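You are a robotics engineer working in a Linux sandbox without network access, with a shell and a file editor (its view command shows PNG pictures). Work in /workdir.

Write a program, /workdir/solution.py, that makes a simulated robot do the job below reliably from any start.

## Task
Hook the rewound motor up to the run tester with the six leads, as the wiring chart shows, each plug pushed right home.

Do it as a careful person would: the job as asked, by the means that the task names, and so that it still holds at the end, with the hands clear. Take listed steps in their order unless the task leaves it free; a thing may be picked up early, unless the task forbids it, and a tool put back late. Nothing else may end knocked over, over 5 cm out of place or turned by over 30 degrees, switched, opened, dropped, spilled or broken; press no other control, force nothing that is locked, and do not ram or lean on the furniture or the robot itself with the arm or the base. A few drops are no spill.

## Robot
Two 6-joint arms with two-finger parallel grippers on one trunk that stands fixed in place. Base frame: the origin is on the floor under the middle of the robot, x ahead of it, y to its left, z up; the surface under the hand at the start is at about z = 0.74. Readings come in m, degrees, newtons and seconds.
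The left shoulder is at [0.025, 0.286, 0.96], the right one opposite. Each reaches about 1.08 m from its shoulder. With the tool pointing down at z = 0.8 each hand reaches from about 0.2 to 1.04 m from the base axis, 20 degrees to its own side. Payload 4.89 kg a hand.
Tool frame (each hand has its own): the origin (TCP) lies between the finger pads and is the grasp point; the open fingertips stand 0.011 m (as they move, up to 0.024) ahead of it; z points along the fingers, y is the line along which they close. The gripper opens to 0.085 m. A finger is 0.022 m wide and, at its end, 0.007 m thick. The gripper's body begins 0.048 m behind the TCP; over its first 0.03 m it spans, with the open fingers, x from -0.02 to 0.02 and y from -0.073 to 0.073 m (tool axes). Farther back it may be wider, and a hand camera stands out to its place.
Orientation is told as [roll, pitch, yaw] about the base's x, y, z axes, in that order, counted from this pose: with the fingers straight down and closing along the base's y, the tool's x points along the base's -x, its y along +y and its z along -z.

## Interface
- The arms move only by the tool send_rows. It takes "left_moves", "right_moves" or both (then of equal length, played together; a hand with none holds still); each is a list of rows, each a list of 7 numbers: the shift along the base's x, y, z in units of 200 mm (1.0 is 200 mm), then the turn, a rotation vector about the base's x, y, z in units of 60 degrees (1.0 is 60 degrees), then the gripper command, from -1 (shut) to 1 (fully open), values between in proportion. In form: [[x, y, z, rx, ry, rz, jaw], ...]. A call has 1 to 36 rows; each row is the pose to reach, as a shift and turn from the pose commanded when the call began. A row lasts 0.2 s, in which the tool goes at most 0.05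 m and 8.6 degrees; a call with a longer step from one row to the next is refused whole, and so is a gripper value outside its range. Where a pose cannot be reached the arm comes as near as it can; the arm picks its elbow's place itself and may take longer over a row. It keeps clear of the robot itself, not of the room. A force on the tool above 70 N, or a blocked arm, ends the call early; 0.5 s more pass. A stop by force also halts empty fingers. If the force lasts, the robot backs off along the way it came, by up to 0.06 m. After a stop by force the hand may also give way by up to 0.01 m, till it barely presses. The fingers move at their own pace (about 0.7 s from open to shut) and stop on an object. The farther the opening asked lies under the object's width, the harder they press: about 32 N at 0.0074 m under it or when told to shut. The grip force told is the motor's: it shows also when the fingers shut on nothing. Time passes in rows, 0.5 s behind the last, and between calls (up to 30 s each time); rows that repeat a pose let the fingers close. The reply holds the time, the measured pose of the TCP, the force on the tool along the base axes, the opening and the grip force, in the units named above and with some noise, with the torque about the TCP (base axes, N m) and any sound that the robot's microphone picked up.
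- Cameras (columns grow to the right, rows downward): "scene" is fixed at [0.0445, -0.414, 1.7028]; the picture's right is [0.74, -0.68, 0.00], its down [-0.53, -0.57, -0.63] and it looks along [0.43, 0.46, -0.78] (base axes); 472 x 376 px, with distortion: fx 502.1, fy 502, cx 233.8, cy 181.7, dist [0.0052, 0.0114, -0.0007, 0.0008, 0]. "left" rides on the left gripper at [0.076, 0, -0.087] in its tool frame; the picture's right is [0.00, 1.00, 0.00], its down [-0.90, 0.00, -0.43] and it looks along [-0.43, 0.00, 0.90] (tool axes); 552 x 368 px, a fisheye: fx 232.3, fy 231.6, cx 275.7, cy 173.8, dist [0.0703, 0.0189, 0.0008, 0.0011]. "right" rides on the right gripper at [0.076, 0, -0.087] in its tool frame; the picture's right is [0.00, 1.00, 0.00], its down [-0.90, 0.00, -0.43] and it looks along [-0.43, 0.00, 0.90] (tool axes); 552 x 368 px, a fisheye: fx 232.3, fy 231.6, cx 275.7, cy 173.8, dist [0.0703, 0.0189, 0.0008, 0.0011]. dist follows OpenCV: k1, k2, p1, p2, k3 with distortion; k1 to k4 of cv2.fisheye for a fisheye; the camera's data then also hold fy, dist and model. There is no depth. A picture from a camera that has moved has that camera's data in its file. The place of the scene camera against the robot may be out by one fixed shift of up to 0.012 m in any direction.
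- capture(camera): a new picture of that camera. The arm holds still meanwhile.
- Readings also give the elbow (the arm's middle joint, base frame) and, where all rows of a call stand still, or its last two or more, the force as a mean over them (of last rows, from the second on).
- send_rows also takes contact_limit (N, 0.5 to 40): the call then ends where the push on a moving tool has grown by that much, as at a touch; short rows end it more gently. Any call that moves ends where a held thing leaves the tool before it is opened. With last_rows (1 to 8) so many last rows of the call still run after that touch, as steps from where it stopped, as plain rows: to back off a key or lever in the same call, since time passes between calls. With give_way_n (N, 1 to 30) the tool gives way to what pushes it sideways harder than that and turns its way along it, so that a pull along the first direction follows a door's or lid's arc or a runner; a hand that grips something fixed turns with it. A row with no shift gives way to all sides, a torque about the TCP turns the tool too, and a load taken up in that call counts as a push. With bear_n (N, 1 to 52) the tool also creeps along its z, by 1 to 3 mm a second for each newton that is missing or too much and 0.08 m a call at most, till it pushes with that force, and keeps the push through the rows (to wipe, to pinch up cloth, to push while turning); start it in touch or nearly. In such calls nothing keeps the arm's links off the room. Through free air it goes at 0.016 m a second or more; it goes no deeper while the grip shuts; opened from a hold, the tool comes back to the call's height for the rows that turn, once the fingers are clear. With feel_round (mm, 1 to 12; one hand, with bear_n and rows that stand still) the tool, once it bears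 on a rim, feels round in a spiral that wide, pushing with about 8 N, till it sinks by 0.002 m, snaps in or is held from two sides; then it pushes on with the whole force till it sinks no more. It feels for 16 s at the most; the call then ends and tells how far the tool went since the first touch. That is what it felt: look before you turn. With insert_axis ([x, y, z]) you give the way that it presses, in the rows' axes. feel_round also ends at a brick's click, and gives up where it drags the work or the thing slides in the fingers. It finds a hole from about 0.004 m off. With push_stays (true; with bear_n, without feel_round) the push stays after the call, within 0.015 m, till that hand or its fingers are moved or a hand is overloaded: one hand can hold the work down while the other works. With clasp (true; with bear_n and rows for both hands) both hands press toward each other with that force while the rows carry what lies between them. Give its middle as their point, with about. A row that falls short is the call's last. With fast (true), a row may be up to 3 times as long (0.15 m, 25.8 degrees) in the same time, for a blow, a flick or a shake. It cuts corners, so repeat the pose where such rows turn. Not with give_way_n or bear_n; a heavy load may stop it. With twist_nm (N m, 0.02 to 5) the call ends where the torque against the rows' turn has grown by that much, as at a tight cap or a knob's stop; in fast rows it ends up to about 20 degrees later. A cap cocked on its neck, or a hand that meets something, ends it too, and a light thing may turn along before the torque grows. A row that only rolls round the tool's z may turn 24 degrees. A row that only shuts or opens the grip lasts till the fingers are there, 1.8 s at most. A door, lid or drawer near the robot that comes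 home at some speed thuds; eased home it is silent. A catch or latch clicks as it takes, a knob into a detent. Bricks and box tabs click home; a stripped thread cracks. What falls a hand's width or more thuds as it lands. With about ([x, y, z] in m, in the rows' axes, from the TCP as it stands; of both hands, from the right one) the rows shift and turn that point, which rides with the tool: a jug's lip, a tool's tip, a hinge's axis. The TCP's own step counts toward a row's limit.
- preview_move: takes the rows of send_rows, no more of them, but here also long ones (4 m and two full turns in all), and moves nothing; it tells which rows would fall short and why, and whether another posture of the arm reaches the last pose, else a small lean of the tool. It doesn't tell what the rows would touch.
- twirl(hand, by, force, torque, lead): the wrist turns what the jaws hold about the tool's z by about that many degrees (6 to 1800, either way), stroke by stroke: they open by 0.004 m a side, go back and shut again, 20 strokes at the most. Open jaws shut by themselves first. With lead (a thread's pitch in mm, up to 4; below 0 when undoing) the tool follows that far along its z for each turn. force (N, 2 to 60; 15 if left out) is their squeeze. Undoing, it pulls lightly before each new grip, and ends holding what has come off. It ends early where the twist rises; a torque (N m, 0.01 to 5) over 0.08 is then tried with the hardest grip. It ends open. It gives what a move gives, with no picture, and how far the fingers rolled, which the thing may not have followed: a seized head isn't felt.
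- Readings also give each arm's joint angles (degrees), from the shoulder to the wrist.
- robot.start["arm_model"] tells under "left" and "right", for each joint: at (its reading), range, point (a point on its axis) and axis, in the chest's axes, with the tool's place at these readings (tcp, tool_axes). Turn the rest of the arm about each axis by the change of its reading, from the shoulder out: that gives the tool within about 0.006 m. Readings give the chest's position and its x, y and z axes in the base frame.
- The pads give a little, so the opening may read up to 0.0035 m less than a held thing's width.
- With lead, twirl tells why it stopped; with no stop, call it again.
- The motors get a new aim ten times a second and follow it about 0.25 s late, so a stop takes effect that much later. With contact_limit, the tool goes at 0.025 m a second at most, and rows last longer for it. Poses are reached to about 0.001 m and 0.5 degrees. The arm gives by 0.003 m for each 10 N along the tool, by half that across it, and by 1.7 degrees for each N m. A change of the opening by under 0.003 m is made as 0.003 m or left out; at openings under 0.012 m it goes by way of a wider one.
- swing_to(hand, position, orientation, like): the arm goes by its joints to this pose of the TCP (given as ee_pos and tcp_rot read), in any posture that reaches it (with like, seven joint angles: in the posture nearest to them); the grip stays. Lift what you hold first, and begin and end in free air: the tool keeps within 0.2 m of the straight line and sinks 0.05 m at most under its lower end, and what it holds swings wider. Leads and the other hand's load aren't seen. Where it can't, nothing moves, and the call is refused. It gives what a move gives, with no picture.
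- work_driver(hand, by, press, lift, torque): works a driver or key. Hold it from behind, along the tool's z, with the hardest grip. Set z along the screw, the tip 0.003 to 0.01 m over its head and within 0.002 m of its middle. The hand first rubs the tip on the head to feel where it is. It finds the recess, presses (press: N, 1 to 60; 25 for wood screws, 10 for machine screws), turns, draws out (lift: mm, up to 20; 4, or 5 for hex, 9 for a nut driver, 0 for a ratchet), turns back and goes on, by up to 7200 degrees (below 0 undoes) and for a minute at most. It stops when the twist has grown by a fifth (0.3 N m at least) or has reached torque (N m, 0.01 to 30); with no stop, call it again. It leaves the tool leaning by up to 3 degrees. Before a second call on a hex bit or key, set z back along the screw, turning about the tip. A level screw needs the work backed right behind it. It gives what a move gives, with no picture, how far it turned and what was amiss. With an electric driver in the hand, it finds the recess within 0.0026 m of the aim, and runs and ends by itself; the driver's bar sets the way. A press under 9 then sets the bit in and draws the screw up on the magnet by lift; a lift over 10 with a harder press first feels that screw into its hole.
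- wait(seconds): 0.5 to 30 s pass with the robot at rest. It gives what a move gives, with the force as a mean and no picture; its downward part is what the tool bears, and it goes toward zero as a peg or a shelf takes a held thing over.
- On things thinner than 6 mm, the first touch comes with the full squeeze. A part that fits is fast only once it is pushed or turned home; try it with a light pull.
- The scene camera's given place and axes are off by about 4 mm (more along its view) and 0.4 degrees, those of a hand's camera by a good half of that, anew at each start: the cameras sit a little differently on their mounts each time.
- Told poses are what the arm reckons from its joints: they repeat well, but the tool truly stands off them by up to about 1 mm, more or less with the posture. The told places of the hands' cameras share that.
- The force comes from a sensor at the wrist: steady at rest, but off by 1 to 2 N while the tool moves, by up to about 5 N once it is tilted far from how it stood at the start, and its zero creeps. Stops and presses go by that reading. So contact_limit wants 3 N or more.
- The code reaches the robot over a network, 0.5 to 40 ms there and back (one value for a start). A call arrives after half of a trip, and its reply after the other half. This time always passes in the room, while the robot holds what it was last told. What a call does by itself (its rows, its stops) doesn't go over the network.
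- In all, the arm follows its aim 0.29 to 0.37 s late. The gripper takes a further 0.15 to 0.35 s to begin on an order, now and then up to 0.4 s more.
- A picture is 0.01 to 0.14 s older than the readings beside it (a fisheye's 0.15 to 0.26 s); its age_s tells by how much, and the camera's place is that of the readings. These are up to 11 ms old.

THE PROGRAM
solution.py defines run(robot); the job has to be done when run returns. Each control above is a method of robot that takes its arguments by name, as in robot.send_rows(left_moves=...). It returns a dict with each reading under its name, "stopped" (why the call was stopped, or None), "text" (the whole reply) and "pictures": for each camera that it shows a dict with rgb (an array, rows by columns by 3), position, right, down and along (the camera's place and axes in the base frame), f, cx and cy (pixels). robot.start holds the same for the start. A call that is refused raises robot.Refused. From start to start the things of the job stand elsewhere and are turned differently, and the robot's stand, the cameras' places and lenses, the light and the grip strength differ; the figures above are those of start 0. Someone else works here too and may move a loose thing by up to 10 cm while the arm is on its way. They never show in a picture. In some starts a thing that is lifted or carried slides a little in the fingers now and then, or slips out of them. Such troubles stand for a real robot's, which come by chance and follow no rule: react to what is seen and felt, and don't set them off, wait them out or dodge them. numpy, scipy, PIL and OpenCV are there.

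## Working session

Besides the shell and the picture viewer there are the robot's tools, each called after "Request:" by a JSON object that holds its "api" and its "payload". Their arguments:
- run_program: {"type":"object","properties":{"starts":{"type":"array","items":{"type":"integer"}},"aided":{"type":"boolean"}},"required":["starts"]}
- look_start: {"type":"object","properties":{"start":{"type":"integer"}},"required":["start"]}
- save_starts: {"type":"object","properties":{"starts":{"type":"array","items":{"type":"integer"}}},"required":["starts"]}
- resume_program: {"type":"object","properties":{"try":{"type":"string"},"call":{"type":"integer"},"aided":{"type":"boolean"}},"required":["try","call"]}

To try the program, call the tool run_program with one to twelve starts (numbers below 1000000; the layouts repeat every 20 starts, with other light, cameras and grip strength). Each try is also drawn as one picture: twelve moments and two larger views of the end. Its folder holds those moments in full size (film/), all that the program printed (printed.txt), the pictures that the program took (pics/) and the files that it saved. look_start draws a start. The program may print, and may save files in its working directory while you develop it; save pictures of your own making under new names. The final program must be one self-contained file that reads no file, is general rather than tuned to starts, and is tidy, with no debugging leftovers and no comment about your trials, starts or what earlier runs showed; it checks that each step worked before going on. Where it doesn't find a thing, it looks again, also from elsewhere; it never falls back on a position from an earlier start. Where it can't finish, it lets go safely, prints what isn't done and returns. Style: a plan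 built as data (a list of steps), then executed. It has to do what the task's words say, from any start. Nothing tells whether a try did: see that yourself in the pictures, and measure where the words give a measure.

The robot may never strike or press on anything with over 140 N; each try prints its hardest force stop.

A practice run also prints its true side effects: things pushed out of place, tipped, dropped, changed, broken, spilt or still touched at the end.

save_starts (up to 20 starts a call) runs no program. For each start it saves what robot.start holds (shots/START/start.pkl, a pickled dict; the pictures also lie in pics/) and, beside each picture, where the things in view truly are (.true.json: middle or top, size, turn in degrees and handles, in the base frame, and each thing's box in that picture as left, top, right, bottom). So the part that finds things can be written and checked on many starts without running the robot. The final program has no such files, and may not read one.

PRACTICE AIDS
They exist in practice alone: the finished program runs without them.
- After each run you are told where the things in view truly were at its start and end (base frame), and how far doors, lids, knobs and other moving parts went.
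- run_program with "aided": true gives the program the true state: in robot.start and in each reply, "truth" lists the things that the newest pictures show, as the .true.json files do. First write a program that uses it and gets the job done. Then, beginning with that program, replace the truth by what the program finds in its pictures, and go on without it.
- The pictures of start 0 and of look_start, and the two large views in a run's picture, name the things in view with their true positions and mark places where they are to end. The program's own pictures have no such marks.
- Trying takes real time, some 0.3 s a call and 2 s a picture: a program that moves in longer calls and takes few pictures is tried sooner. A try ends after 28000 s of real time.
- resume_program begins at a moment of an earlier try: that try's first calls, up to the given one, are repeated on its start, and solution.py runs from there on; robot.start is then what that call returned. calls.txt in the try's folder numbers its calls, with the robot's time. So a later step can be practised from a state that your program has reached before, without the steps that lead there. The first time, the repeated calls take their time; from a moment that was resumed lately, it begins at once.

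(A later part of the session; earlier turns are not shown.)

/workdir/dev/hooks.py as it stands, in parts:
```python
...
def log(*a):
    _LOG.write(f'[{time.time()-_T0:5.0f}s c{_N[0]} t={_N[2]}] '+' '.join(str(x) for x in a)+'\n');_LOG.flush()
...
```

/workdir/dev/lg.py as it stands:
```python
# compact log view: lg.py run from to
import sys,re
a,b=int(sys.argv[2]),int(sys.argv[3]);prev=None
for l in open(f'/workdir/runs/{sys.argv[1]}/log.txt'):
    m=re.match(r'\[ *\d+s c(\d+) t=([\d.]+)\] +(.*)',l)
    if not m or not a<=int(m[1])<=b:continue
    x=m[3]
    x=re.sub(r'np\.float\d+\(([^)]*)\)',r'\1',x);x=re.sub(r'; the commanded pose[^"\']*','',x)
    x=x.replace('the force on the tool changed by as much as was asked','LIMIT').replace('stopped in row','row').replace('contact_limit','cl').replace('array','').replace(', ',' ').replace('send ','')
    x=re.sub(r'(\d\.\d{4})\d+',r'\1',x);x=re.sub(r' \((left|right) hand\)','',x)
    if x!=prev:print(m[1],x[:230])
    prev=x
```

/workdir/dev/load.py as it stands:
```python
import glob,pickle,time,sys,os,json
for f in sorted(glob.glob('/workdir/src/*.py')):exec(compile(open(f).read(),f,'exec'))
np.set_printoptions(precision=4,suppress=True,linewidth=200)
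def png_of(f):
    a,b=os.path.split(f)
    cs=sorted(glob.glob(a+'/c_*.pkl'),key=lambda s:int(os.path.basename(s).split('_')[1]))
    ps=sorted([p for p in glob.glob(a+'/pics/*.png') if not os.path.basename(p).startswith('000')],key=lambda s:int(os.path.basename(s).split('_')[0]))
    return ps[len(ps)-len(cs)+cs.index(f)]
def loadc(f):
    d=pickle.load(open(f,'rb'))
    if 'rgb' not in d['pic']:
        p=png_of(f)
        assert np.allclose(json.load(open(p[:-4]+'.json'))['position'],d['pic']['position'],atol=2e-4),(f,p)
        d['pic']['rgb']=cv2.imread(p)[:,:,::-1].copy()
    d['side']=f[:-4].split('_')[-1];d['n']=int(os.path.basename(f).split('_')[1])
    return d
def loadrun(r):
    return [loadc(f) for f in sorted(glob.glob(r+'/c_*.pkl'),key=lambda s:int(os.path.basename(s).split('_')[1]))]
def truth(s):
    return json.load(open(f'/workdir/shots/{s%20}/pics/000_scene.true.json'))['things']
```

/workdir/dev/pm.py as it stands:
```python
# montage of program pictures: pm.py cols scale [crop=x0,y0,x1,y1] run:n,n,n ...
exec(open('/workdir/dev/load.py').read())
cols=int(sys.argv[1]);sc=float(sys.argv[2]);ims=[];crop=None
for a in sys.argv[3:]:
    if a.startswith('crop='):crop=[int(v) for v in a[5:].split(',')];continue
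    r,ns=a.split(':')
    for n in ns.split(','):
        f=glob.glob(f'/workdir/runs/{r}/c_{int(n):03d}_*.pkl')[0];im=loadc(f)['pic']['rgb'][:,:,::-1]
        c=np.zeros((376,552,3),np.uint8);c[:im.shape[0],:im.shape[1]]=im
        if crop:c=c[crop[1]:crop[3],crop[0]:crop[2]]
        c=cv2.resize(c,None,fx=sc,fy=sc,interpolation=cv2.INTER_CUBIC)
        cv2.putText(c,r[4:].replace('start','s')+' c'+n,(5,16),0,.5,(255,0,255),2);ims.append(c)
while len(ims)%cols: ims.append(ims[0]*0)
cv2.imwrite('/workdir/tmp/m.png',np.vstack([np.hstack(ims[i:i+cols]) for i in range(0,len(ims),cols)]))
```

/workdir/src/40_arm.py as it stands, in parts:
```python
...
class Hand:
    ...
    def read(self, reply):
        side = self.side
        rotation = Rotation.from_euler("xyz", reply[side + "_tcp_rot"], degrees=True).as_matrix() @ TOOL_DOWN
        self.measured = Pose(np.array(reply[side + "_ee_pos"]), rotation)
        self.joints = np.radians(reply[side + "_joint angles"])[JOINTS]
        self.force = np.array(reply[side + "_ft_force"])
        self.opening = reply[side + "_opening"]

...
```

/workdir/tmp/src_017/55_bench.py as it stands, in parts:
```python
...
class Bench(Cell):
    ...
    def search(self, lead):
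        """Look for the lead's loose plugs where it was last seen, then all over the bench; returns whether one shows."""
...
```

```bash
cd /workdir && cat src/10_head.py src/40_arm.py
```

```text
"""Hook the motor up to the run tester with the six leads."""
import re
from collections import Counter, namedtuple
from contextlib import suppress
from itertools import product, takewhile

import cv2
import numpy as np
from scipy.optimize import least_squares
from scipy.spatial.transform import Rotation

# ---------------------------------------------------------------- the things of the job (metres)

TABLE = 0.74
PLUG_RADIUS, PIN, BODY, TAIL = 0.006, 0.016, 0.028, 0.010
CORD = 0.004
DISC_RADIUS = 0.009
COLOURS = ("red", "yellow", "green", "blue", "white")

# The wiring chart.
Lead = namedtuple("Lead", "colour motor tester")
LEADS = {
    "red": Lead("red", "U", "L1"),
    "yellow": Lead("yellow", "V", "L2"),
    "blue": Lead("blue", "W", "L3"),
    "green": Lead("green", "EARTH", "PE"),
    "first white": Lead("white", "P1", "T1"),
    "second white": Lead("white", "P2", "T2"),
}

# A device's frame: origin amid its sockets, x away from the robot, y to the left.
# Sockets are name: (x, y, colour); boxes are (x from, x to, y from, y to, height).
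Model = namedtuple("Model", "height inward sockets boxes")
MODELS = {
    "motor": Model(
        0.1515, (0, 0, -1),
        {"U": (-0.023, 0.042, "red"), "V": (-0.023, 0.0, "yellow"), "W": (-0.023, -0.042, "blue"),
         "EARTH": (0.023, 0.042, "green"), "P1": (0.023, 0.0, "white"), "P2": (0.023, -0.042, "white")},
        ((-0.046, 0.056, -0.067, 0.067, 0.151), (-0.066, 0.072, -0.118, 0.082, 0.125),
         (-0.008, 0.014, 0.082, 0.122, 0.075))),
    "tester": Model(
        0.051, (1, 0, 0),
        {"L1": (0, 0.090, "red"), "L2": (0, 0.054, "yellow"), "L3": (0, 0.018, "blue"),
         "PE": (0, -0.018, "green"), "T1": (0, -0.054, "white"), "T2": (0, -0.090, "white")},
        ((0.0, 0.14, -0.114, 0.114, 0.12),)),
}

# ---------------------------------------------------------------- geometry

UP = np.array([0.0, 0.0, 1.0])


def unit(v):
    v = np.asarray(v, float)
    return v / np.linalg.norm(v)


def heading(degrees):
    return np.array([np.cos(np.radians(degrees)), np.sin(np.radians(degrees)), 0.0])


def bearing(v):
    return float(np.degrees(np.arctan2(v[1], v[0])))


def wrap(degrees):
    return (degrees + 180.0) % 360.0 - 180.0


def turn(vector):
    """The rotation matrix of a rotation vector in radians."""
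    return cv2.Rodrigues(np.asarray(vector, float))[0]


def turn_between(a, b):
    """The rotation vector, in radians, that takes orientation a to orientation b."""
    return Rotation.from_matrix(b @ a.T).as_rotvec()


def tool_frame(z, towards_x):
    z = unit(z)
    x = unit(towards_x - z * (towards_x @ z))
    return np.column_stack([x, np.cross(z, x), z])


class Device:
    """The motor or the tester, standing on the table at (x, y) and turned by yaw degrees."""

    def __init__(self, name, x, y, yaw):
        self.name, self.model = name, MODELS[name]
        self.pose = np.array([x, y, yaw], float)
        self.origin = np.array([x, y, TABLE])
        self.axes = np.column_stack([heading(yaw), heading(yaw + 90), UP])
        self.inward = self.axes @ self.model.inward
        across = self.axes[:, 1]
        self.face_axes = across, np.cross(self.inward, across)

    def point(self, x, y, height=0.0):
        return self.origin + self.axes @ (x, y, height)

    def socket(self, name):
        x, y, _ = self.model.sockets[name]
        return self.point(x, y, self.model.height)

    def corners(self):
        return [np.array([self.point(x, y, z) for x in b[:2] for y in b[2:4] for z in (0, b[4])])
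                for b in self.model.boxes]

    def distance(self, points):
        """The distance of each point from the device's boxes."""
        local = (np.atleast_2d(points) - self.origin) @ self.axes
        gaps = [np.maximum(np.maximum((b[0], b[2], -1) - local, local - (b[1], b[3], b[4])), 0)
                for b in self.model.boxes]
        return np.min([np.linalg.norm(g, axis=1) for g in gaps], axis=0)

    def hides(self, points, eye, margin=0.003):
        """Which of the points the device covers, seen from the eye."""
        local = (points - self.origin) @ self.axes
        sight = (eye - points) @ self.axes + 1e-9
        hidden = False
        for b in self.model.boxes:
            low = (np.array([b[0], b[2], -1]) - margin - local) / sight
            high = (np.array([b[1], b[3], b[4]]) + margin - local) / sight
            enter, leave = np.minimum(low, high).max(-1), np.maximum(low, high).min(-1)
            hidden = hidden | ((enter < leave) & (leave > 0) & (enter < 1))
        return hidden


# ---------------------------------------------------------------- the arms

JOINTS = [0, 1, 3, 4, 5, 6]
TOOL_DOWN = np.diag([-1.0, 1.0, -1.0])
FULL_OPENING = 0.085
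PARKING = {"left": (-10, -21, 62, 41, 130, 0), "right": (-58, -21, 92, 71, 90, -58)}
CAMERA = np.array([0.076, 0.0, -0.087])
FINGER_CORNER = np.array([-0.011, 0.0, 0.0235])
# Balls (x, y, z, radius) that cover the nearly shut gripper; the first FINGER_BALLS are its fingertips.
FINGER_BALLS, UPPER_ARM_BALLS = 4, 5
GRIPPER = np.array(
    [(0, s * y, z, r) for y, z, r in ((0.008, 0.012, 0.012), (0.012, -0.010, 0.014), (0.026, -0.027, 0.015),
                                      (0.040, -0.044, 0.014), (0.053, -0.062, 0.015), (0.028, -0.072, 0.024))
     for s in (-1, 1)]
    + [(0, 0, -0.10, 0.04), (0, 0, -0.14, 0.04), (0, 0, -0.18, 0.043), (0, 0, -0.242, 0.06),
       (0.083, 0, -0.102, 0.028), (0.05, 0, -0.12, 0.015)])

Pose = namedtuple("Pose", "position rotation")


def shifted(pose, shift):
    return Pose(pose.position + shift, pose.rotation)


def yawed(rotation, degrees):
    return turn(np.radians(degrees) * UP) @ rotation


class Kinematics:
    """One arm's joints, kept in the posture family that it starts in and away from its singular poses."""

    def __init__(self, start, side):
        model, chest = start["arm_model"][side], np.array(start["chest position"])
        self.home = np.radians(model["at"])[JOINTS]
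        self.limits = np.radians(model["range"])[JOINTS]
        self.limits[2], self.limits[4] = np.radians((18, 158.5)), np.radians((18, 162))
        self.limits[1, 0] = np.radians(-50)
        self.blocked = []
        self.points = np.array(model["point"])[JOINTS] + chest
        self.axes = np.array([unit(model["axis"][j]) for j in JOINTS])
        self.tool = Pose(np.array(model["tcp"]) + chest,
                         Rotation.from_matrix(np.array(model["tool_axes"]).T).as_matrix())

    def forward(self, joints):
        """The tool's pose, and a point on and the direction of each joint's axis."""
        rotation, shift, points, axes = np.eye(3), np.zeros(3), np.empty((6, 3)), np.empty((6, 3))
        for i, change in enumerate(joints - self.home):
            points[i], axes[i] = rotation @ self.points[i] + shift, rotation @ self.axes[i]
            rotation = rotation @ turn(self.axes[i] * change)
            shift = points[i] - rotation @ self.points[i]
        return Pose(rotation @ self.tool.position + shift, rotation @ self.tool.rotation), points, axes

    def inverse(self, pose, near=None):
        """The joints that reach the pose inside their ranges, or None."""
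        joints = np.array(self.home if near is None else near)
        for _ in range(40):
            now, points, axes = self.forward(joints)
            error = np.r_[pose.position - now.position, 0.3 * cv2.Rodrigues(pose.rotation @ now.rotation.T)[0][:, 0]]
            if np.linalg.norm(error) < 2e-4:
                if near is None:
                    joints[5] = np.radians(wrap(np.degrees(joints[5])))
                return joints if self.slack(joints) > (3 if near is None else min(0.5, self.slack(near) - 1)) else None
            jacobian = np.vstack([np.cross(axes, now.position - points).T, 0.3 * axes.T])
            change = np.linalg.solve(jacobian.T @ jacobian + 1e-4 * np.eye(6), jacobian.T @ error)
            joints += change * min(1, 0.5 / np.abs(change).max())
        return None

    def slack(self, joints):
        """How many degrees are left to the nearest end of a range, or to a posture that has proved blocked."""
        margins = [np.abs(joints - blocked).max() - np.radians(2) for blocked in self.blocked]
        return np.degrees(min(*(joints - self.limits[:, 0]), *(self.limits[:, 1] - joints), *margins))

    def raised(self, joints, rise):
        """The joints with which the tool stands that much higher, leaning as it comes and the arm no more stretched."""
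        joints = np.array(joints)
        for _ in range(4):
            pose, points, axes = self.forward(joints)
            lifts = np.cross(axes, pose.position - points)[1:3, 2]
            free = lifts * (1, joints[2] > np.radians(100))
            joints[1:3] += free / (free @ free + 0.01) * rise / 4
        return joints

    def outward(self, position):
        """The level direction in which the arm points when its wrist is at the position."""
        offset = (self.tool.position - self.points[0]) @ self.axes[1] * np.sign(self.axes[1][1])
        reach = (position - self.points[0])[:2]
        return heading(bearing(reach) - np.degrees(np.arcsin(offset / max(np.linalg.norm(reach), 0.2))))

    def balls(self, joints):
        """Balls (x, y, z, radius) that cover the gripper and the arm."""
        pose, points, axes = self.forward(joints)
        gripper = np.column_stack([pose.position + GRIPPER[:, :3] @ pose.rotation.T, GRIPPER[:, 3]])
        upper_end = points[2] + axes[1] * ((points[1] - points[2]) @ axes[1])
        links = [(points[1], upper_end, 0.07, UPPER_ARM_BALLS), (points[2], points[3], 0.06, 7),
                 (points[3], points[4], 0.06, 3)]
        return np.vstack([gripper] + [np.column_stack([np.linspace(a, b, n), np.full(n, radius)])
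                                      for a, b, radius, n in links])


class Hand:
    """One arm: what it was last told and what it last read."""

    def __init__(self, robot, side):
        self.side, self.arm = side, Kinematics(robot.start, side)
        self.parking = self.arm.forward(np.radians(PARKING[side]))[0]
        self.parked = self.arm.balls(np.radians(PARKING[side]))
        self.mount = np.zeros(6)
        self.hold, self.lead, self.way_back = None, None, []
        self.read(robot.start)
        self.idle = self.force
        self.pose, self.jaw = self.measured, 2 * min(self.opening / FULL_OPENING, 1) - 1

    def read(self, reply):
        side = self.side
        rotation = Rotation.from_euler("xyz", reply[side + "_tcp_rot"], degrees=True).as_matrix() @ TOOL_DOWN
        self.measured = Pose(np.array(reply[side + "_ee_pos"]), rotation)
        self.joints = np.radians(reply[side + "_joint angles"])[JOINTS]
        self.force = np.array(reply[side + "_ft_force"])
        self.opening = reply[side + "_opening"]

    def set_opening(self, opening):
        self.jaw = 2 * opening / FULL_OPENING - 1

    def rows(self, poses):
        """The rows of one call along the poses."""
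        rows, turned = [], np.zeros(3)
        for pose in poses:
            short = turn_between(self.pose.rotation, pose.rotation)
            long = short * (1 - 2 * np.pi / max(np.linalg.norm(short), 1e-9))
            turned = min(short, long, key=lambda way: np.linalg.norm(way - turned))
            rows.append([*((pose.position - self.pose.position) / 0.2).tolist(), *(np.degrees(turned) / 60).tolist(),
                         float(self.jaw)])
        return rows

    def holding(self):
        return bool(self.hold) and self.hold.widths[0] < self.opening < self.hold.widths[1]

    def tip(self):
        return self.measured.position + self.measured.rotation @ self.hold.tip


def between(a, b, share):
    return Pose(a.position + (b.position - a.position) * share,
                turn(turn_between(a.rotation, b.rotation) * share) @ a.rotation)


def paced(poses, step=0.04, angle=8.0):
    """Evenly spaced rows along a line of poses, none longer than step metres or angle degrees."""
    marks = np.cumsum([0] + [max(np.linalg.norm(b.position - a.position) / step,
                                 np.degrees(np.linalg.norm(turn_between(a.rotation, b.rotation))) / angle, 1e-6)
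                             for a, b in zip(poses, poses[1:])])
    places = np.interp(np.linspace(0, marks[-1], int(np.ceil(marks[-1])) + 1)[1:], marks, np.arange(len(poses)))
    firsts = np.minimum(places.astype(int), len(poses) - 2)
    return [between(poses[i], poses[i + 1], place - i) for i, place in zip(firsts, places)]


def turning(points, first, last, yaw):
    """Poses along the points that go from the first orientation to the last by way of that yaw."""
    marks = np.cumsum([0, *(np.linalg.norm(np.diff(points, axis=0), axis=1) + 1e-6)])
    rest = turn_between(first, yawed(last, -yaw))
    places = np.union1d(marks, np.linspace(0, marks[-1], 13))
    return [Pose(np.array([np.interp(place, marks, axis) for axis in np.transpose(points)]),
                 yawed(turn(rest * place / marks[-1]) @ first, yaw * place / marks[-1])) for place in places]


def facing(azimuth, tilt):
    """The tool leaning tilt degrees from straight down, its fingers and its camera towards the azimuth."""
    ahead, tilt = heading(azimuth), np.radians(tilt)
    return tool_frame(ahead * np.sin(tilt) - UP * np.cos(tilt), ahead)


def viewpoint(target, distance, rotation):
    """The pose from which the hand's camera sees the target in the part of the picture free of fingers."""
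    return Pose(target - rotation @ (CAMERA + distance * np.array([-0.21, 0, 0.98])), rotation)


class Hold:
    """How a plug sits in the fingers: their tilt, and their lowest corner's place behind its front and over its foot."""

    def __init__(self, tilt, back, lift=0.0007, widths=(0.0085, 0.0135)):
        self.tilt, self.back, self.lift, self.widths = tilt, back, lift, widths
        self.pin = np.array([np.cos(np.radians(tilt)), 0, np.sin(np.radians(tilt))])
        self.under = np.array([-self.pin[2], 0, self.pin[0]])
        self.tip = FINGER_CORNER - (PLUG_RADIUS - lift) * self.under + (back + PIN) * self.pin

    def from_behind(self):
        """The hold on the plug's tail, with the fingers' front corners just behind its body."""
        ahead, _, above = -2 * FINGER_CORNER[0] * self.pin
        below_axis = 0.001 + max(45 - self.tilt, 0) / 12000
        return Hold(self.tilt, BODY + 0.002 + ahead, PLUG_RADIUS - below_axis - above, (0.003, 0.0085))

    def lying(self, plug, skew=0.0, aside=0.0):
        """The tool's pose, fingertips on the bench, about a lying plug."""
        rotation = facing(plug.azimuth + skew, self.tilt)
        spot = plug.centre + (BODY / 2 - self.back) * heading(plug.azimuth) + aside * rotation[:, 1]
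        return Pose(np.r_[spot[:2], TABLE] - rotation @ FINGER_CORNER, rotation)

    def azimuth(self, rotation):
        """The way the pin points, or would point if it were pitched up level."""
        return bearing(rotation @ (self.pin - self.under))

    def entering(self, device, socket, spin, depth=0.0):
        """The tool's pose, spun about the pin by spin degrees, with the pin that deep in the socket."""
        upright = device.axes[:, 0] if abs(device.inward[2]) > 0.5 else -UP
        under = turn(np.radians(spin) * device.inward) @ upright
        rotation = tool_frame(self.pin[2] * device.inward + self.pin[0] * under, device.inward)
        return Pose(device.socket(socket) + depth * device.inward - rotation @ self.tip, rotation)
```

```bash
cd /workdir && cat src/50_cell.py src/30_plugs.py; cat dev/hooks.py dev/e10.py dev/e12.py
```

```text
# ---------------------------------------------------------------- moving about the bench

TRUNK_RADIUS = 0.13
BASE_RADIUS = 0.15      # how near the wrist may come to the axis that the arm swings about
STAND = (0.18, 0.80)    # how far ahead and how high the plate under the arms reaches
HALF_TURN = 2.8         # the longest turn of one call, in the rows' units
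# Ways round an obstacle: (rise, bow towards the robot) of a straight crossing, and degrees for each joint of a swing.
DETOURS = ((0, 0), (0.04, 0), (0.02, 0.06), (0.08, 0), (0.08, 0.08), (0.13, 0), (0.13, 0.12), (0.2, 0), (0.2, 0.12),
           (0.28, 0.06), (0.1, -0.08))
SWINGS = ((0, 0, 0, 0, 0, 0), (0, -20, 30, 0, 0, 0), (0, -15, 0, 0, 0, 0), (0, 0, -25, 0, 0, 0),
          (20, -10, 10, 0, 0, 0), (-20, -10, 10, 0, 0, 0))


class Setback(Exception):
    """A step did not work this time."""


def ball_gaps(balls, others):
    """The gap from each ball to the nearest of the others."""
    return (np.linalg.norm(balls[:, None, :3] - others[:, :3], axis=2) - others[:, 3]).min(1) - balls[:, 3]


class Cell:
    """Both hands, what is known to stand on the bench, and safe moves among it."""

    def __init__(self, robot):
        self.robot = robot
        self.hands = {side: Hand(robot, side) for side in ("left", "right")}
        self.devices = {}
        self.plugged = set()
        self.snapped = False

    def other(self, hand):
        return self.hands["right" if hand.side == "left" else "left"]

    def middle(self):
        return np.mean([device.origin for device in self.devices.values()], axis=0)

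    def look(self, hand):
        return View(self.robot.capture(camera=hand.side)["pictures"][hand.side], hand.mount)

    def play(self, paths, **options):
        """Send each hand along its rows of poses, in as many calls as that takes; returns the last reply."""
        count, first = max(len(path) for path in paths.values()), 0
        while first < count:
            parts = {hand: [path[min(i, len(path) - 1)] for i in range(first, min(first + 36, count))]
                     for hand, path in paths.items()}
            rows = {hand: list(takewhile(lambda row: np.linalg.norm(row[3:6]) < HALF_TURN, hand.rows(part)))
                    for hand, part in parts.items()}
            size = min(len(hand_rows) for hand_rows in rows.values())
            reply = self.robot.send_rows(**{hand.side + "_moves": rows[hand][:size] for hand in rows}, **options)
            self.snapped |= "snap" in reply["text"]
            for hand in self.hands.values():
                hand.read(reply)
            short = reply["stopped"] or "bear_n" in options or "as far as the arm can" in reply["text"]
            for hand, part in parts.items():
                hand.pose = hand.measured if short else part[size - 1]
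            first = count if short else first + size
        return reply

    def move(self, hand, *poses, step=0.04, rest=0, **options):
        """Move straight through the poses and stay there for rest more rows."""
        return self.play({hand: paced([hand.pose, *poses], step) + [poses[-1]] * rest}, **options)

    def set_fingers(self, hand, opening):
        hand.set_opening(opening)
        return self.play({hand: [hand.pose]})

    def clearance(self, hand, joints, others=None, fingers=True, cords=False):
        """The least gap between the arm and the room, the devices, the plugs in them and the other arm's balls."""
        balls = hand.arm.balls(joints)
        centres, radii = balls[:, :3], balls[:, 3]
        gaps = [centres[FINGER_BALLS:, 2] - radii[FINGER_BALLS:] - TABLE,
                (np.hypot(centres[:, 0], centres[:, 1]) - radii - TRUNK_RADIUS)[:len(GRIPPER)],
                np.linalg.norm((centres[-1:] - hand.arm.points[0])[:, :2], axis=1) - BASE_RADIUS,
                np.linalg.norm(np.maximum(centres[:, ::2] - STAND, 0), axis=1) - radii,
                ball_gaps(balls[:len(GRIPPER)], balls[len(GRIPPER):][:UPPER_ARM_BALLS]) - 0.025]
        others = self.other(hand).parked if others is None else others
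        gaps.append(ball_gaps(balls, others) - 0.02)
        if len(self.devices) == len(MODELS):
            x, y, z = (centres - self.middle()).T
            chart = np.column_stack([0.17 + 0.25 * np.maximum(z - 0.1, 0) - x, np.abs(y) - 0.28, z - 0.48])
            gaps += [np.linalg.norm(np.maximum(chart, 0), axis=1) - radii, 0.675 - y - radii, 0.45 - x - radii]
        if not fingers:
            centres, radii = centres[FINGER_BALLS:], radii[FINGER_BALLS:]
        elif hand.hold:
            tool = hand.arm.forward(joints)[0]
            centres, radii = np.vstack([centres, tool.position + tool.rotation @ hand.hold.tip]), np.r_[radii, 0.008]
        gaps += [device.distance(centres) - radii for device in self.devices.values()]
        for name, socket in self.plugged:
            device = self.devices[name]
            for out, radius in [(0.008, 0.007), (0.022, 0.007), (0.034, 0.005)] + [(0.055, 0.025)] * cords:
                gaps.append(np.linalg.norm(centres - device.socket(socket) + out * device.inward, axis=1)
                            - radii - radius)
        return min(gap.min() for gap in gaps)

    def room_at(self, hand, *poses, **options):
        """The least clearance at a few poses close together; minus one where one of them is out of reach."""
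        joints, room = None, np.inf
        for pose in poses:
            joints = hand.arm.inverse(pose, joints)
            if joints is None or hand.arm.slack(joints) < 3.5:
                return -1.0
            room = min(room, self.clearance(hand, joints, **options))
        return room

    def room_along(self, hand, line):
        """The arm's joints along a line of poses, and by how much it clears everything there more than it has to."""
        other = self.other(hand)
        others, path = other.arm.balls(other.joints), [hand.joints]
        for pose in line:
            path.append(hand.arm.inverse(pose, path[-1]))
            if path[-1] is None:
                return path, -np.inf
        gaps = np.array([self.clearance(hand, joints, others, cords=True) for joints in path])
        wanted = np.full(len(gaps), 0.015)
        wanted[:4] = np.minimum(wanted[:4], gaps[0] - 0.002)
        wanted[-4:] = np.minimum(wanted[-4:], gaps[-1] - 0.002)
        return path, min(gaps - wanted)

    def can_follow(self, hand, line, path):
        """Ask the robot whether its own body lets the hand follow the line, and note the posture where it doesn't."""
        text = self.robot.preview_move(**{hand.side + "_moves": hand.rows(line)})["text"]
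        short = re.search(r"row (\d+):", text)
        if short:
            log("PREVIEW", text[:200], np.degrees(path[int(short[1])]).round())
            hand.arm.blocked.append(path[int(short[1])])
        return not short

    def clearest(self, hand, lines):
        """The first line of poses that keeps clear of everything, or else one that only brushes past cords."""
        tight = []
        for line in lines:
            path, room = self.room_along(hand, line)
            if room >= 0 and self.can_follow(hand, line, path):
                return line
            if -0.014 < room < 0:
                tight.append((room, line, path))
        for _, line, path in sorted(tight, key=lambda way: -way[0]):
            if self.can_follow(hand, line, path):
                return line
        raise Setback("there is no clear way for the %s hand" % hand.side)

    def routes(self, hand, goal, height):
        """Lines of poses to the goal: first straight ones that cross at that height or more, then swings of the joints."""
        start, first, last = hand.pose, hand.joints, hand.arm.inverse(goal)
        if last is None:
            return
        shares = np.linspace(0, 1, 13)
        rotations = [hand.arm.forward(first + (last - first) * share)[0].rotation for share in shares]
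        rotations[0], rotations[-1] = start.rotation, goal.rotation
        for slant, (rise, bow) in product((0, 0.7), DETOURS):
            a, b = (p + max(height + rise - p[2], 0) * (UP - slant * hand.arm.outward(p))
                    for p in (start.position, goal.position))
            crossing = [Pose(a + (b - a) * share + np.sin(np.pi * share) * np.array([-bow, 0, rise / 2]), rotation)
                        for share, rotation in zip(shares, rotations)]
            yield [between(start, crossing[0], 0.5), *crossing, between(crossing[-1], goal, 0.5), goal]
        for rise, swing in product((0.04, 0.12, 0.22), SWINGS):
            a, b = (hand.arm.raised(joints, max(height + rise - pose.position[2], 0))
                    for joints, pose in ((first, start), (last, goal)))
            crossing = [a + (b - a) * share + np.sin(np.pi * share) * np.radians(swing) for share in shares]
            yield [*(hand.arm.forward(joints)[0] for joints in ((first + a) / 2, *crossing, (b + last) / 2)), goal]

    def travel(self, goals, height=TABLE + 0.1, rest=2):
        """Take each hand to its goal by a clear route."""
        paths = {hand: paced([hand.pose, *self.clearest(hand, self.routes(hand, goal, height))]) + [goal] * rest
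                 for hand, goal in goals.items()}
        reply = self.play(paths)
        for hand, goal in goals.items():
            if reply["stopped"] or np.linalg.norm(hand.measured.position - goal.position) > 0.01:
                raise Setback("the %s hand did not arrive" % hand.side)
            if rest:
                hand.pose = hand.measured

    def park(self, hand):
        if np.linalg.norm(hand.pose.position - hand.parking.position) > 0.02:
            self.travel({hand: hand.parking}, height=TABLE + 0.25, rest=0)


# ---------------------------------------------------------------- finding plugs and cords

# A lying plug: the middle of its body, the way its pin points, and how well it matched.
Plug = namedtuple("Plug", "colour centre azimuth score")


def distinct(plugs, apart):
    """The best of the sightings, each plug once."""
    kept = []
    for plug in sorted(plugs, key=lambda plug: -plug.score):
        offsets = [(plug.centre - other.centre) @ np.array([heading(other.azimuth) / 2, heading(other.azimuth + 90)]).T
                   for other in kept]
        if all(np.linalg.norm(offset) > apart for offset in offsets):
            kept.append(plug)
    return kept


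def plug_outline():
    """Sample points round a plug (along and across, from its body's middle), and how far it covers each."""
    along, across = (a.ravel() for a in np.meshgrid(np.arange(-12, 11) * 0.002, np.arange(-8, 9) * 0.00125))
    off_pin = (along < BODY / 2) | (np.abs(across) > 0.003)
    along, across = along[off_pin], across[off_pin]

    def box(back, front, half_width):
        inside = np.minimum(np.minimum(along - back, front - along), half_width - np.abs(across))
        return np.clip(0.5 + inside / 0.0035, 0, 1)

    return along, across, np.maximum(box(-BODY / 2, BODY / 2, PLUG_RADIUS), box(-1, 0, 0.0035))


ALONG, ACROSS, COVER = plug_outline()
SPINE = (np.abs(ALONG) < 0.011) & (np.abs(ACROSS) < 0.002)
FLANKS = [(np.abs(ALONG) < 0.011) & (np.abs(ACROSS - side) < 0.0005) for side in (-0.00375, 0.00375)]


class Flat:
    """A view laid flat at the height of a lying plug, with a map of each lead colour."""

    def __init__(self, view, centre, half, devices, step=0.001, z=TABLE + PLUG_RADIUS):
        self.view = view
        self.grid = grid = Grid((centre[0] - half, centre[0] + half), (centre[1] - half, centre[1] + half), z, step)
        points = grid.points()
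        self.rgb = view.sample(points)
        self.seen = cv2.resize(self.in_sight(points[1::3, 1::3], devices).astype(np.uint8), grid.shape[::-1]) > 0
        white, self.bench = self.whiteness()
        self.maps = {"white": white}
        for colour, tint in tints(self.rgb).items():
            tint = np.clip(tint, 0, 1) * self.seen
            self.maps[colour] = tint - cv2.morphologyEx(grid.blur(tint, 0.001), cv2.MORPH_OPEN, grid.disc(0.035))
        self.busy = (np.max(list(self.maps.values()), axis=0) > 0.45).astype(np.float32)

    def in_sight(self, points, devices):
        """Which of the points show in the picture, covered neither by the gripper nor by a device."""
        column, row = np.moveaxis(self.view.project(points) - (self.view.picture["cx"], self.view.picture["cy"]), -1, 0)
        sight = points - self.view.position
        seen = ((row > 3 - self.view.picture["cy"]) & (row < 14 + 0.45 * np.maximum(np.abs(column) - 60, 0))
                & (np.hypot(column, row) < 260) & (-sight[..., 2] > 0.58 * np.linalg.norm(sight, axis=-1)))
        for device in devices:
            seen &= ~device.hides(points, self.view.position)
        return seen

    def whiteness(self):
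        """How white each place is against the bench round it, and where the bench is."""
        light = self.rgb.min(-1)
        grey = self.seen & (np.ptp(self.rgb, axis=-1) < 0.14 * light)
        if grey.sum() < 100:
            return np.zeros_like(light), grey
        grey &= light > 0.5 * np.median(light[grey])
        share = self.grid.blur(grey.astype(np.float32), 0.012)
        filled = np.where(grey, light, self.grid.blur(light * grey, 0.012) / (share + 1e-9))
        ground = cv2.medianBlur(np.clip(filled, 0, 255).astype(np.uint8), int(0.05 / self.grid.step) | 1) + np.float32(0)
        span = np.maximum(np.minimum(0.4 * ground, 0.75 * (250 - ground)), 25)
        bench = share > 0.4 * self.grid.blur(self.seen.astype(np.float32), 0.012)
        bench = cv2.morphologyEx(bench.astype(np.uint8), cv2.MORPH_CLOSE, self.grid.disc(0.05)) > 0
        return np.clip((light - ground) / span, 0, 1.2) * (bench & self.seen), bench

    def match(self, colour, poses):
        """How well a plug at each pose (x, y, azimuth) explains the colour's map, up to 1."""
        x, y, angle = poses[:, :1], poses[:, 1:2], np.radians(poses[:, 2:])
        points = np.stack([x + ALONG * np.cos(angle) - ACROSS * np.sin(angle),
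                           y + ALONG * np.sin(angle) + ACROSS * np.cos(angle)], -1)
        values = self.grid.read(self.maps[colour], points)
        flanks = np.minimum(*(values[:, flank].mean(1) for flank in FLANKS))
        stoutness = flanks / np.maximum(values[:, SPINE].mean(1), 0.7)
        values -= values.mean(1, keepdims=True)
        likeness = values @ unit(COVER - COVER.mean()) / np.sqrt((values ** 2).sum(1) + 0.005 * len(COVER))
        return likeness * np.clip(stoutness / 0.7, 0.1, 1)

    def refine(self, colour, pose):
        moves = np.stack(np.meshgrid(*[(-1, 0, 1)] * 3), -1).reshape(-1, 3)
        for size in (2, 2, 1, 1, 1, 0.5, 0.5, 0.25, 0.25):
            poses = pose + moves * size * (0.001, 0.001, 3)
            scores = self.match(colour, poses)
            pose = poses[np.argmax(scores)]
        return pose, scores.max()

    def cord_behind(self, colour, pose):
        """How plainly a cord leaves the tail of a plug at that pose."""
        tail = np.r_[pose[:2], 0] - heading(pose[2]) * (BODY / 2 + TAIL / 2)
        rays = np.array([tail - np.outer(np.arange(0.008, 0.026, 0.003), heading(pose[2] + bend))
                         for bend in range(-30, 31, 5)])
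        return np.minimum(self.grid.read(self.maps[colour], rays), 0.5).mean(1).max() / 0.5

    def plugs(self, colour):
        """The lying plugs of that colour, best first."""
        grid, found = self.grid, []
        solid = grid.blur(self.maps[colour], 0.003)
        peaks = (solid > 0.3) & (solid == cv2.dilate(solid, grid.disc(0.012))) & self.bench
        rows, columns = np.nonzero(peaks)
        shifts = np.arange(-3, 4) * 0.003
        trials = np.stack(np.meshgrid(shifts, shifts, np.arange(0, 360, 15)), -1).reshape(-1, 3)
        for i in np.argsort(-solid[rows, columns])[:24]:
            poses = trials + np.r_[grid.point(columns[i], rows[i])[:2], 0]
            scores = self.match(colour, poses)
            if scores.max() < 0.5:
                continue
            along_best = np.abs(wrap(poses[:, 2] - poses[np.argmax(scores), 2])) < 90
            for way in (along_best, ~along_best):
                pose, score = self.refine(colour, poses[np.argmax(scores * way)])
                score *= 0.75 + 0.25 * self.cord_behind(colour, pose)
                found.append(Plug(colour, np.r_[pose[:2], grid.z], wrap(pose[2]), float(score)))
        return distinct([plug for plug in found if plug.score > 0.65], 0.01)

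    def cords(self, colour):
        """Straight stretches of cord of that colour with free bench on both sides, told as if they were plugs."""
        ridge, found = self.grid.blur(self.maps[colour], 0.001), []
        points = self.grid.points()[(ridge > 0.5) & self.bench][::9]
        for azimuth in range(0, 180, 15) if len(points) else ():
            along = points[:, None] + np.outer(np.arange(-0.012, 0.0121, 0.004), heading(azimuth))
            beside = [self.grid.read(self.busy + ~self.seen, along + side * gap * heading(azimuth + 90))
                      for side in (-1, 1) for gap in (0.007, 0.011, 0.015, 0.019)]
            scores = self.grid.read(ridge, along).min(1) - 4 * np.mean(beside, axis=(0, 2))
            found += [Plug(colour, point, azimuth, score) for point, score in zip(points, scores) if score > 0.35]
        return distinct(found, 0.012)

    def shows(self, point):
        """Whether the point and the bench close round it are in the view."""
        ring = point + 0.03 * np.array([heading(angle) for angle in range(0, 360, 45)])
        return self.grid.read(self.seen.astype(np.float32), ring).min() > 0.5

    def clutter(self, plug, hold, skew, opening):
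        """How much lies where the fingers would come down beside the plug, and their best shift sideways."""
        ahead, across = heading(plug.azimuth + skew), heading(plug.azimuth + skew + 90)
        spot = plug.centre + (BODY / 2 - hold.back) * heading(plug.azimuth)
        reach = opening / 2 + 0.009
        u, v = (a.reshape(-1, 1) for a in np.meshgrid(np.arange(-0.009, 0.0091, 0.0015), np.arange(-reach, reach, 0.001)))
        amounts = []
        for aside in (0, -0.002, 0.002, -0.0033, 0.0033):
            points = spot + u * ahead + (v + aside) * across
            beside = np.abs((points - plug.centre) @ heading(plug.azimuth + 90)) > PLUG_RADIUS + 0.0025
            amounts.append((self.grid.read(self.busy, points[beside]).sum() / 50 + 20 * abs(aside), aside))
        return min(amounts)

# ---- dev hooks
import time, pickle, sys
_T0=time.time();_LOG=open('log.txt','w');_N=[0,0,0.]
def log(*a):
    _LOG.write(f'[{time.time()-_T0:5.0f}s c{_N[0]} t={_N[2]}] '+' '.join(str(x) for x in a)+'\n');_LOG.flush()
np.set_printoptions(precision=4,suppress=True,linewidth=200)
class Spy:
    def __init__(s,r): s.r=r;s.start=r.start;s.Refused=r.Refused;s.last=r.start
    def __getattr__(s,n):
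        f=getattr(s.r,n)
        def g(**k):
            r=f(**k);_N[0]+=1
            if 't' in r:_N[2]=r['t'];s.last=r
            if n=='capture':
                c=k['camera'];p=dict(r['pictures'][c]);log('cap',c)
                p.pop('rgb');pickle.dump(dict(pic=p,last={a:b for a,b in s.last.items() if a!='pictures'},state=_STATE()),open(f'c_{_N[0]:03d}_{c}.pkl','wb'))
            else:
                hs=[h for h in('left','right') if h+'_moves' in k]
                x=' '.join(f"{h[0].upper()}{len(k[h+'_moves'])} p={r[h+'_ee_pos']} r={r[h+'_tcp_rot']} F={r[h+'_ft_force']} o={r[h+'_opening']}" for h in hs if h+'_ee_pos' in r)
                ex=[l[:160] for l in r['text'].split('\n') if not l.startswith(('left_','right_','chest','t:','left joints','right joints','stops so far'))]
                log(' ',n[:4],x,{a:b for a,b in k.items() if 'moves' not in a and a!='insert_axis'} or '',ex or '')
            return r
        return g
_CELL=[None]
def _STATE():
    c=_CELL[0]
    if c is None:return None
    return dict(mounts={s:h.mount for s,h in c.hands.items()},devices={n:d.pose for n,d in c.devices.items()},plugged=list(c.plugged),holds={s:(h.hold.tilt,h.hold.back,h.hold.tip) for s,h in c.hands.items() if h.hold},loose={k:[tuple(p) for p in v] for k,v in getattr(c,'loose',{}).items()})
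_ci=Cell.__init__
def _init(s,robot,*a,**k): _ci(s,robot,*a,**k);_CELL[0]=s
Cell.__init__=_init
def run(robot):
    j=Job(Spy(robot));execute(j,PLAN[:NSTEPS]+PLAN[-1:]);j.robot.capture(camera='scene');print(len(j.plugged),'plugged')
def rep(j,name,socket,tag):
    h=j.worker;d=j.devices[name]
    print(tag,((h.tip()-d.socket(socket))@d.axes*1000).round(1),(h.force-h.idle).round(0),'SNAP' if j.snapped else '',round(h.opening*1000,1),_N[2])
def about(h,pose,rv):
    tip=pose.position+pose.rotation@h.hold.tip;R=turn(rv)@pose.rotation
    return Pose(tip-R@h.hold.tip,R)
```

```bash
cd /workdir && python dev/lg.py 024_start35 655 680 | cut -c1-260; cat dev/res.py; cat dev/ins.py
```

```text
655 R4 p=[0.6882 0.1143 0.9507] r=[0.9 -36.5 2.7] F=[-0.9 0.5 0.1] o=0.0177  
656 R1 p=[0.6883 0.1144 0.9507] r=[0.9 -36.5 2.7] F=[-0.6 0.9 0.0] o=0.0071  
656 tip [  0.4  -0.2 -12.2] -2.0
657 R1 p=[0.6881 0.1144 0.9507] r=[1.0 -36.7 2.6] F=[-1.4 0.0 6.5] o=0.0071  
657 tip [  0.4  -0.  -12.2] 4.5
658 R1 p=[0.6881 0.1144 0.9507] r=[1.0 -37.0 2.6] F=[-1.7 -0.5 11.3] o=0.0071  
658 tip [  0.8  -0.  -12.2] 9.3
659 R1 p=[0.6884 0.1144 0.9492] r=[1.1 -37.2 2.5] F=[-0.5 -0.5 16.4] o=0.0071  
659 tip [  1.3   0.  -13.7] 14.4
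660 R1 p=[0.6887 0.1143 0.9488] r=[1.2 -37.4 2.4] F=[-0.2 -0.3 20.3] o=0.0071  
660 tip [  1.9   0.  -14. ] 18.3
661 R1 p=[0.6891 0.1143 0.9483] r=[1.4 -37.7 2.3] F=[0.1 -0.6 25.3] o=0.0071  ['heard: snap']
661 tip [  2.7   0.2 -14.5] 23.3
662 R1 p=[0.6886 0.1143 0.9497] r=[1.4 -37.7 2.2] F=[-0.7 0.7 3.2] o=0.0071  
663 R1 p=[0.689 0.115 0.9483] r=[1.4 -37.8 2.3] F=[0.4 1.1 -0.2] o=0.0207  
664 R5 p=[0.6496 0.1144 1.0082] r=[1.4 -37.8 2.3] F=[-0.4 0.5 0.0] o=0.0207  
665 cap right
665 ===== plug_tester second white
665 far cost right 3.18
665 BRING OUT
665 spot [-0.2   0.04] 0.007
665 far cost left 0.39
666 prev   ['every row is in reach']
667 R21 p=[0.3417 -0.6187 1.2429] r=[0.2 -0.2 0.1] F=[0.6 0.9 1.3] o=0.0207  
668 prev   ['every row is in reach']
669 L19 p=[0.5047 0.3347 0.875] r=[0.3 12.1 -30.9] F=[-1.0 0.6 0.2] o=0.0207  
670 cap left
670 shown second white [(([0.4758 0.3982]) 150 0.96) (([0.4556 0.3634]) 154 0.95)]
670 grasp left 0.38 [0.4556 0.3634] 154 tilt 35 spin 0 skew 0 (0.0 0)
671 prev   ['every row is in reach']
672 L5 p=[0.4651 0.3595 0.8261] r=[-0.3 35.1 -25.7] F=[-1.3 1.7 1.1] o=0.0207  
673 L4 p=[0.4649 0.3584 0.7815] r=[0.2 35.1 -25.3] F=[-1.4 1.1 1.2] o=0.0207  
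674 L8 p=[0.4651 0.3585 0.7662] r=[0.2 35.2 -25.4] F=[-1.1 1.2 2.0] o=0.0207 {'cl': 4} ["row 8: LIMIT's line as far along as the tool got"]
674 touch 0.6
675 L1 p=[0.4653 0.3585 0.767] r=[0.2 35.1 -25.3] F=[-1.0 1.3 0.6] o=0.0207  
676 L1 p=[0.4653 0.3585 0.767] r=[0.2 35.1 -25.3] F=[-1.0 1.6 1.2] o=0.0119  
677 cap left
678 prev   ['every row is in reach']
679 L3 p=[0.4655 0.3586 0.8091] r=[0.2 17.1 -25.3] F=[-0.3 0.6 -0.1] o=0.0119  
680 L2 p=[0.4656 0.3588 0.827] r=[0.0 1.9 -25.4] F=[-0.3 0.3 -0.4] o=0.0119  
# res.py run call : writes tmp/state.py with restore(robot) -> Job in the state of the last picture up to that call
import sys,glob,pickle,os,numpy as np
r,n=sys.argv[1],int(sys.argv[2])
fs=[f for f in glob.glob(f'/workdir/runs/{r}/c_*.pkl') if int(os.path.basename(f).split('_')[1])<=n]
f=max(fs,key=lambda s:int(os.path.basename(s).split('_')[1]));st=pickle.load(open(f,'rb'))['state']
def L(x):
    if isinstance(x,np.ndarray):return x.tolist()
    if isinstance(x,np.generic):return x.item()
    if isinstance(x,dict):return {k:L(v) for k,v in x.items()}
    if isinstance(x,(list,tuple)):return type(x)(L(v) for v in x)
    return x
open('/workdir/tmp/state.py','w').write(f'''
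def restore(robot):
    st={L(st)!r}
    _N[0]={n}
    j=Job(Spy(robot))
    for s,m in st['mounts'].items():j.hands[s].mount=np.array(m)
    j.devices={{n:Device(n,*p) for n,p in st['devices'].items()}}
    for k in st['plugged']:j.plugged.add(tuple(k))
    for s,h in st['holds'].items():
        j.hands[s].hold=Hold(h[0],h[1]);j.hands[s].hold.tip=np.array(h[2]);j.hands[s].set_opening(0)
    j.loose={{k:[Plug(p[0],np.array(p[1]),*p[2:]) for p in v] for k,v in st['loose'].items()}}
    return j
''')
print(f)
# insertion statistics: ins.py run
import sys,re,glob,numpy as np
for f in sorted(glob.glob(f'/workdir/runs/{sys.argv[1]}*/log.txt')):
    print('##',f.split('/')[3]);cur=None;L=[]
    for l in open(f):
        m=re.match(r'\[ *\d+s c(\d+) t=([\d.]+)\] +(.*)',l)
        if not m:continue
        x=m[3];t=float(m[2])
        if '=====' in x:name=' '.join(x.split()[1:])[5:];rc=''
        if x.startswith('grasp'):g=re.search(r'tilt (\d+) spin (\S+) skew (\S+)',x).groups()
        if x.startswith('recheck'):rc=re.sub(r"[\[\]',]|recheck \w+",'',re.sub(r'(\.\d)\d+',r'\1',x));rc=re.sub(' +',' ',rc)
        if 'feel_round' in x:
            w=re.search(r'first touch: \[(.*?)\]',x);cur=dict(c=m[1],n=name,g=g,dt=t-tp,w=(np.array(eval(w[1]))*1000).round(1) if w else None,ok='sank' in x,tips=[],rc=rc,snap=None,o=[]);L.append(cur)
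        if cur and x.startswith('tip'):
            v=[float(a) for a in re.findall(r'-?\d+\.?\d*',x)];cur['tips'].append(v)
        if cur and 'heard: snap' in x and cur['snap'] is None:cur['snap']=len(cur['tips'])
        tp=t
    for c in L:
        T=np.array(c['tips']) if c['tips'] else None;ax=0 if 'tester' in c['n'] else 2
        print(c['c'],c['n'][:14].ljust(14),'t%s s%s k%s'%c['g'],'feel %2.0fs'%c['dt'],'ok' if c['ok'] else 'NO',T[0,:3] if T is not None else c['w'],
              '' if T is None else 'Fmax %.0f end %.1f'%(T[:,3].max(),abs(T[-1,ax])),'' if c['snap'] is not None else 'NOSNAP','|',c['rc'] if len(sys.argv)>2 else '')
```

```bash
cd /workdir && python dev/lg.py 024_start35 640 657 | cut -c1-230; cat > tmp/snapd.py <<'E'
import re,glob,numpy as np
out=[]
for f in sorted(glob.glob('/workdir/runs/02[34]*/log.txt')):
    lines=open(f).read().split('\n');name=''
    for i,l in enumerate(lines):
        if '=====' in l:name=' '.join(l.split('=====')[1].split())
        if 'heard: snap' in l:
            nxt=[x for x in lines[i+1:i+4] if ' tip ' in x or 'WOBBLE' in x]
            v=[float(a) for a in re.findall(r'-?\d+\.?\d*',nxt[0].split(']',1)[1])] if nxt else None
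            out.append((f.split('/')[3],name,nxt[0].split(']',1)[1].strip() if nxt else None,re.search(r'o=([\d.]+)',l)[1]))
m=[o for o in out if 'motor' in o[1]]
import collections
for kind in ('motor','tester'):
    d=[];w=0
    for o in out:
        if kind in o[1] and o[2] and o[2].startswith('tip'):
            v=[float(a) for a in re.findall(r'-?\d+\.?\d*',o[2])];d.append((abs(v[2] if kind=='motor' else v[0]),v[3],float(o[3])*1000))
        elif kind in o[1]:w+=1;print(o)
    d=np.array(d);print(kind,len(d),w);print(np.round(d[np.argsort(d[:,0])][:12],1).tolist());print(np.percentile(d[:,0],[10,50,90]),np.percentile(d[:,1],[10,50,90]))
E
python tmp/snapd.py
```

```text
640 R3 p=[0.6235 0.0198 1.0345] r=[-0.1 -35.1 3.1] F=[0.3 0.6 0.8] o=0.0119  
641 R3 p=[0.671 0.0881 0.9934] r=[-0.1 -35.1 3.0] F=[-0.3 0.4 1.1] o=0.0119  
642 R3 p=[0.6759 0.1158 0.975] r=[-0.1 -35.1 3.0] F=[0.9 0.3 0.6] o=0.0119  
643 R5 p=[0.676 0.1134 0.9463] r=[-0.1 -35.1 3.0] F=[0.9 0.8 2.0] o=0.0119  
644 cap right
645 R2 p=[0.6752 0.1133 0.929] r=[0.6 -36.0 3.0] F=[0.7 1.3 2.0] o=0.0119 {'bear_n': 10 'feel_round': 5} ['the right tool went since the first touch: [-0.0006 -0.0003 -0.0065]' 'row 2: it sank and bears again or is held from two s
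645 tip [ -0.1  -1.  -11.1] 0.0
646 R1 p=[0.6751 0.1133 0.9289] r=[0.7 -36.3 2.9] F=[0.0 0.5 6.6] o=0.0119  
646 tip [  0.1  -0.9 -11.1] 4.6
647 R1 p=[0.6749 0.1135 0.9285] r=[0.8 -36.6 2.9] F=[-1.3 -0.2 12.5] o=0.0119  
647 tip [  0.1  -0.6 -11.4] 10.5
648 R1 p=[0.6746 0.1133 0.9275] r=[0.8 -36.8 2.8] F=[-1.6 0.2 14.7] o=0.0119  
648 tip [  0.   -0.8 -12.4] 12.7
649 R1 p=[0.6746 0.1135 0.9269] r=[0.8 -36.8 2.8] F=[-0.9 -0.4 15.4] o=0.0119  
649 tip [  0.   -0.6 -13. ] 13.4
650 R1 p=[0.6747 0.1136 0.9265] r=[0.9 -37.0 2.7] F=[-1.1 -0.5 17.4] o=0.0119  
650 tip [  0.3  -0.5 -13.3] 15.4
651 R1 p=[0.6748 0.1136 0.9265] r=[0.9 -36.9 2.7] F=[0.1 1.3 1.8] o=0.0119  
652 R2 p=[0.675 0.1135 0.9274] r=[0.9 -36.6 2.7] F=[-0.5 1.4 -5.1] o=0.0119  
652 pull 7.1
653 R1 p=[0.6751 0.1133 0.9272] r=[0.9 -36.5 2.7] F=[-0.9 1.4 -0.9] o=0.0119  
654 R1 p=[0.6751 0.1133 0.9273] r=[0.9 -36.5 2.7] F=[-0.6 1.7 1.1] o=0.0177  
655 R4 p=[0.6882 0.1143 0.9507] r=[0.9 -36.5 2.7] F=[-0.9 0.5 0.1] o=0.0177  
656 R1 p=[0.6883 0.1144 0.9507] r=[0.9 -36.5 2.7] F=[-0.6 0.9 0.0] o=0.0071  
656 tip [  0.4  -0.2 -12.2] -2.0
657 R1 p=[0.6881 0.1144 0.9507] r=[1.0 -36.7 2.6] F=[-1.4 0.0 6.5] o=0.0071  
657 tip [  0.4  -0.  -12.2] 4.5
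motor 71 0
[[10.7, 12.0, 11.7], [12.5, 11.2, 11.5], [12.7, 10.0, 11.6], [13.0, 10.7, 11.7], [13.1, 12.9, 6.4], [13.3, 17.1, 5.5], [13.8, 11.7, 11.7], [13.8, 16.7, 6.2], [13.9, 16.4, 5.6], [14.0, 15.8, 6.5], [14.1, 13.8, 6.3], [14.1, 1.6, 11.5]]
[13.8 15.4 17.1] [10.2 15.4 19.1]
('023_start23', 'plug_tester blue', 'WOBBLE 18.2 16.7', '0.0067')
('023_start25', 'plug_tester first white', 'WOBBLE 18.2 18.0', '0.0065')
('023_start26', 'plug_tester blue', 'WOBBLE 18.2 15.6', '0.0072')
('024_start27', 'plug_tester red', 'WOBBLE 18.2 16.6', '0.0066')
('024_start28', 'plug_tester yellow', 'WOBBLE 18.2 15.5', '0.0068')
('024_start28', 'plug_tester green', 'WOBBLE 18.2 15.3', '0.0065')
('024_start28', 'plug_tester first white', 'WOBBLE 18.2 17.2', '0.0068')
('024_start36', 'plug_tester yellow', 'WOBBLE 18.2 16.3', '0.0065')
('024_start38', 'plug_tester blue', 'WOBBLE 18.2 15.9', '0.0063')
('024_start42', 'plug_tester red', 'WOBBLE 18.2 18.2', '0.0062')
tester 62 10
[[11.9, 15.7, 5.3], [14.0, 15.2, 6.2], [14.8, 11.2, 11.6], [15.0, 11.6, 11.5], [15.1, 25.7, 5.9], [15.2, 24.7, 6.0], [15.3, 11.1, 12.0], [15.5, 15.3, 6.2], [15.6, 9.4, 6.8], [15.7, 23.3, 6.5], [15.8, 13.5, 6.8], [15.9, 15.6, 6.3]]
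[15.32 17.2  18.89] [ 9.95 15.65 24.47]
```

```bash
cd /workdir && grep -n "cap " runs/024_start35/log.txt | tail -14 | cut -c1-80; ls runs/024_start35 | grep -v "^c_" | head; python dev/pm.py 2 2 024_start35:644,665 024_start36:$(grep "cap right" runs/024_start36/log.txt | tail -1 | sed 's/.* c\([0-9]*\) .*/\1/') 024_start35:$(grep "cap right" runs/024_start35/log.txt | tail -1 | sed 's/.* c\([0-9]*\) .*/\1/')
```

```text
910:[ 2438s c677 t=934.0] cap left
931:[ 2491s c697 t=962.2] cap right
941:[ 2500s c704 t=970.3] cap right
955:[ 2563s c717 t=989.3] cap scene
958:[ 2575s c720 t=994.1] cap right
968:[ 2602s c727 t=1007.7] cap right
971:[ 2612s c729 t=1010.4] cap right
995:[ 2689s c745 t=1033.8] cap right
1002:[ 2701s c751 t=1046.3] cap left
1009:[ 2709s c756 t=1055.0] cap right
1019:[ 2719s c763 t=1063.5] cap right
1033:[ 2795s c777 t=1079.6] cap right
1063:[ 2948s c796 t=1102.2] cap right
1079:[ 2952s c799 t=1107.0] cap scene
calls.txt
film
film.png
log.txt
pics
printed.txt
solution.py
```

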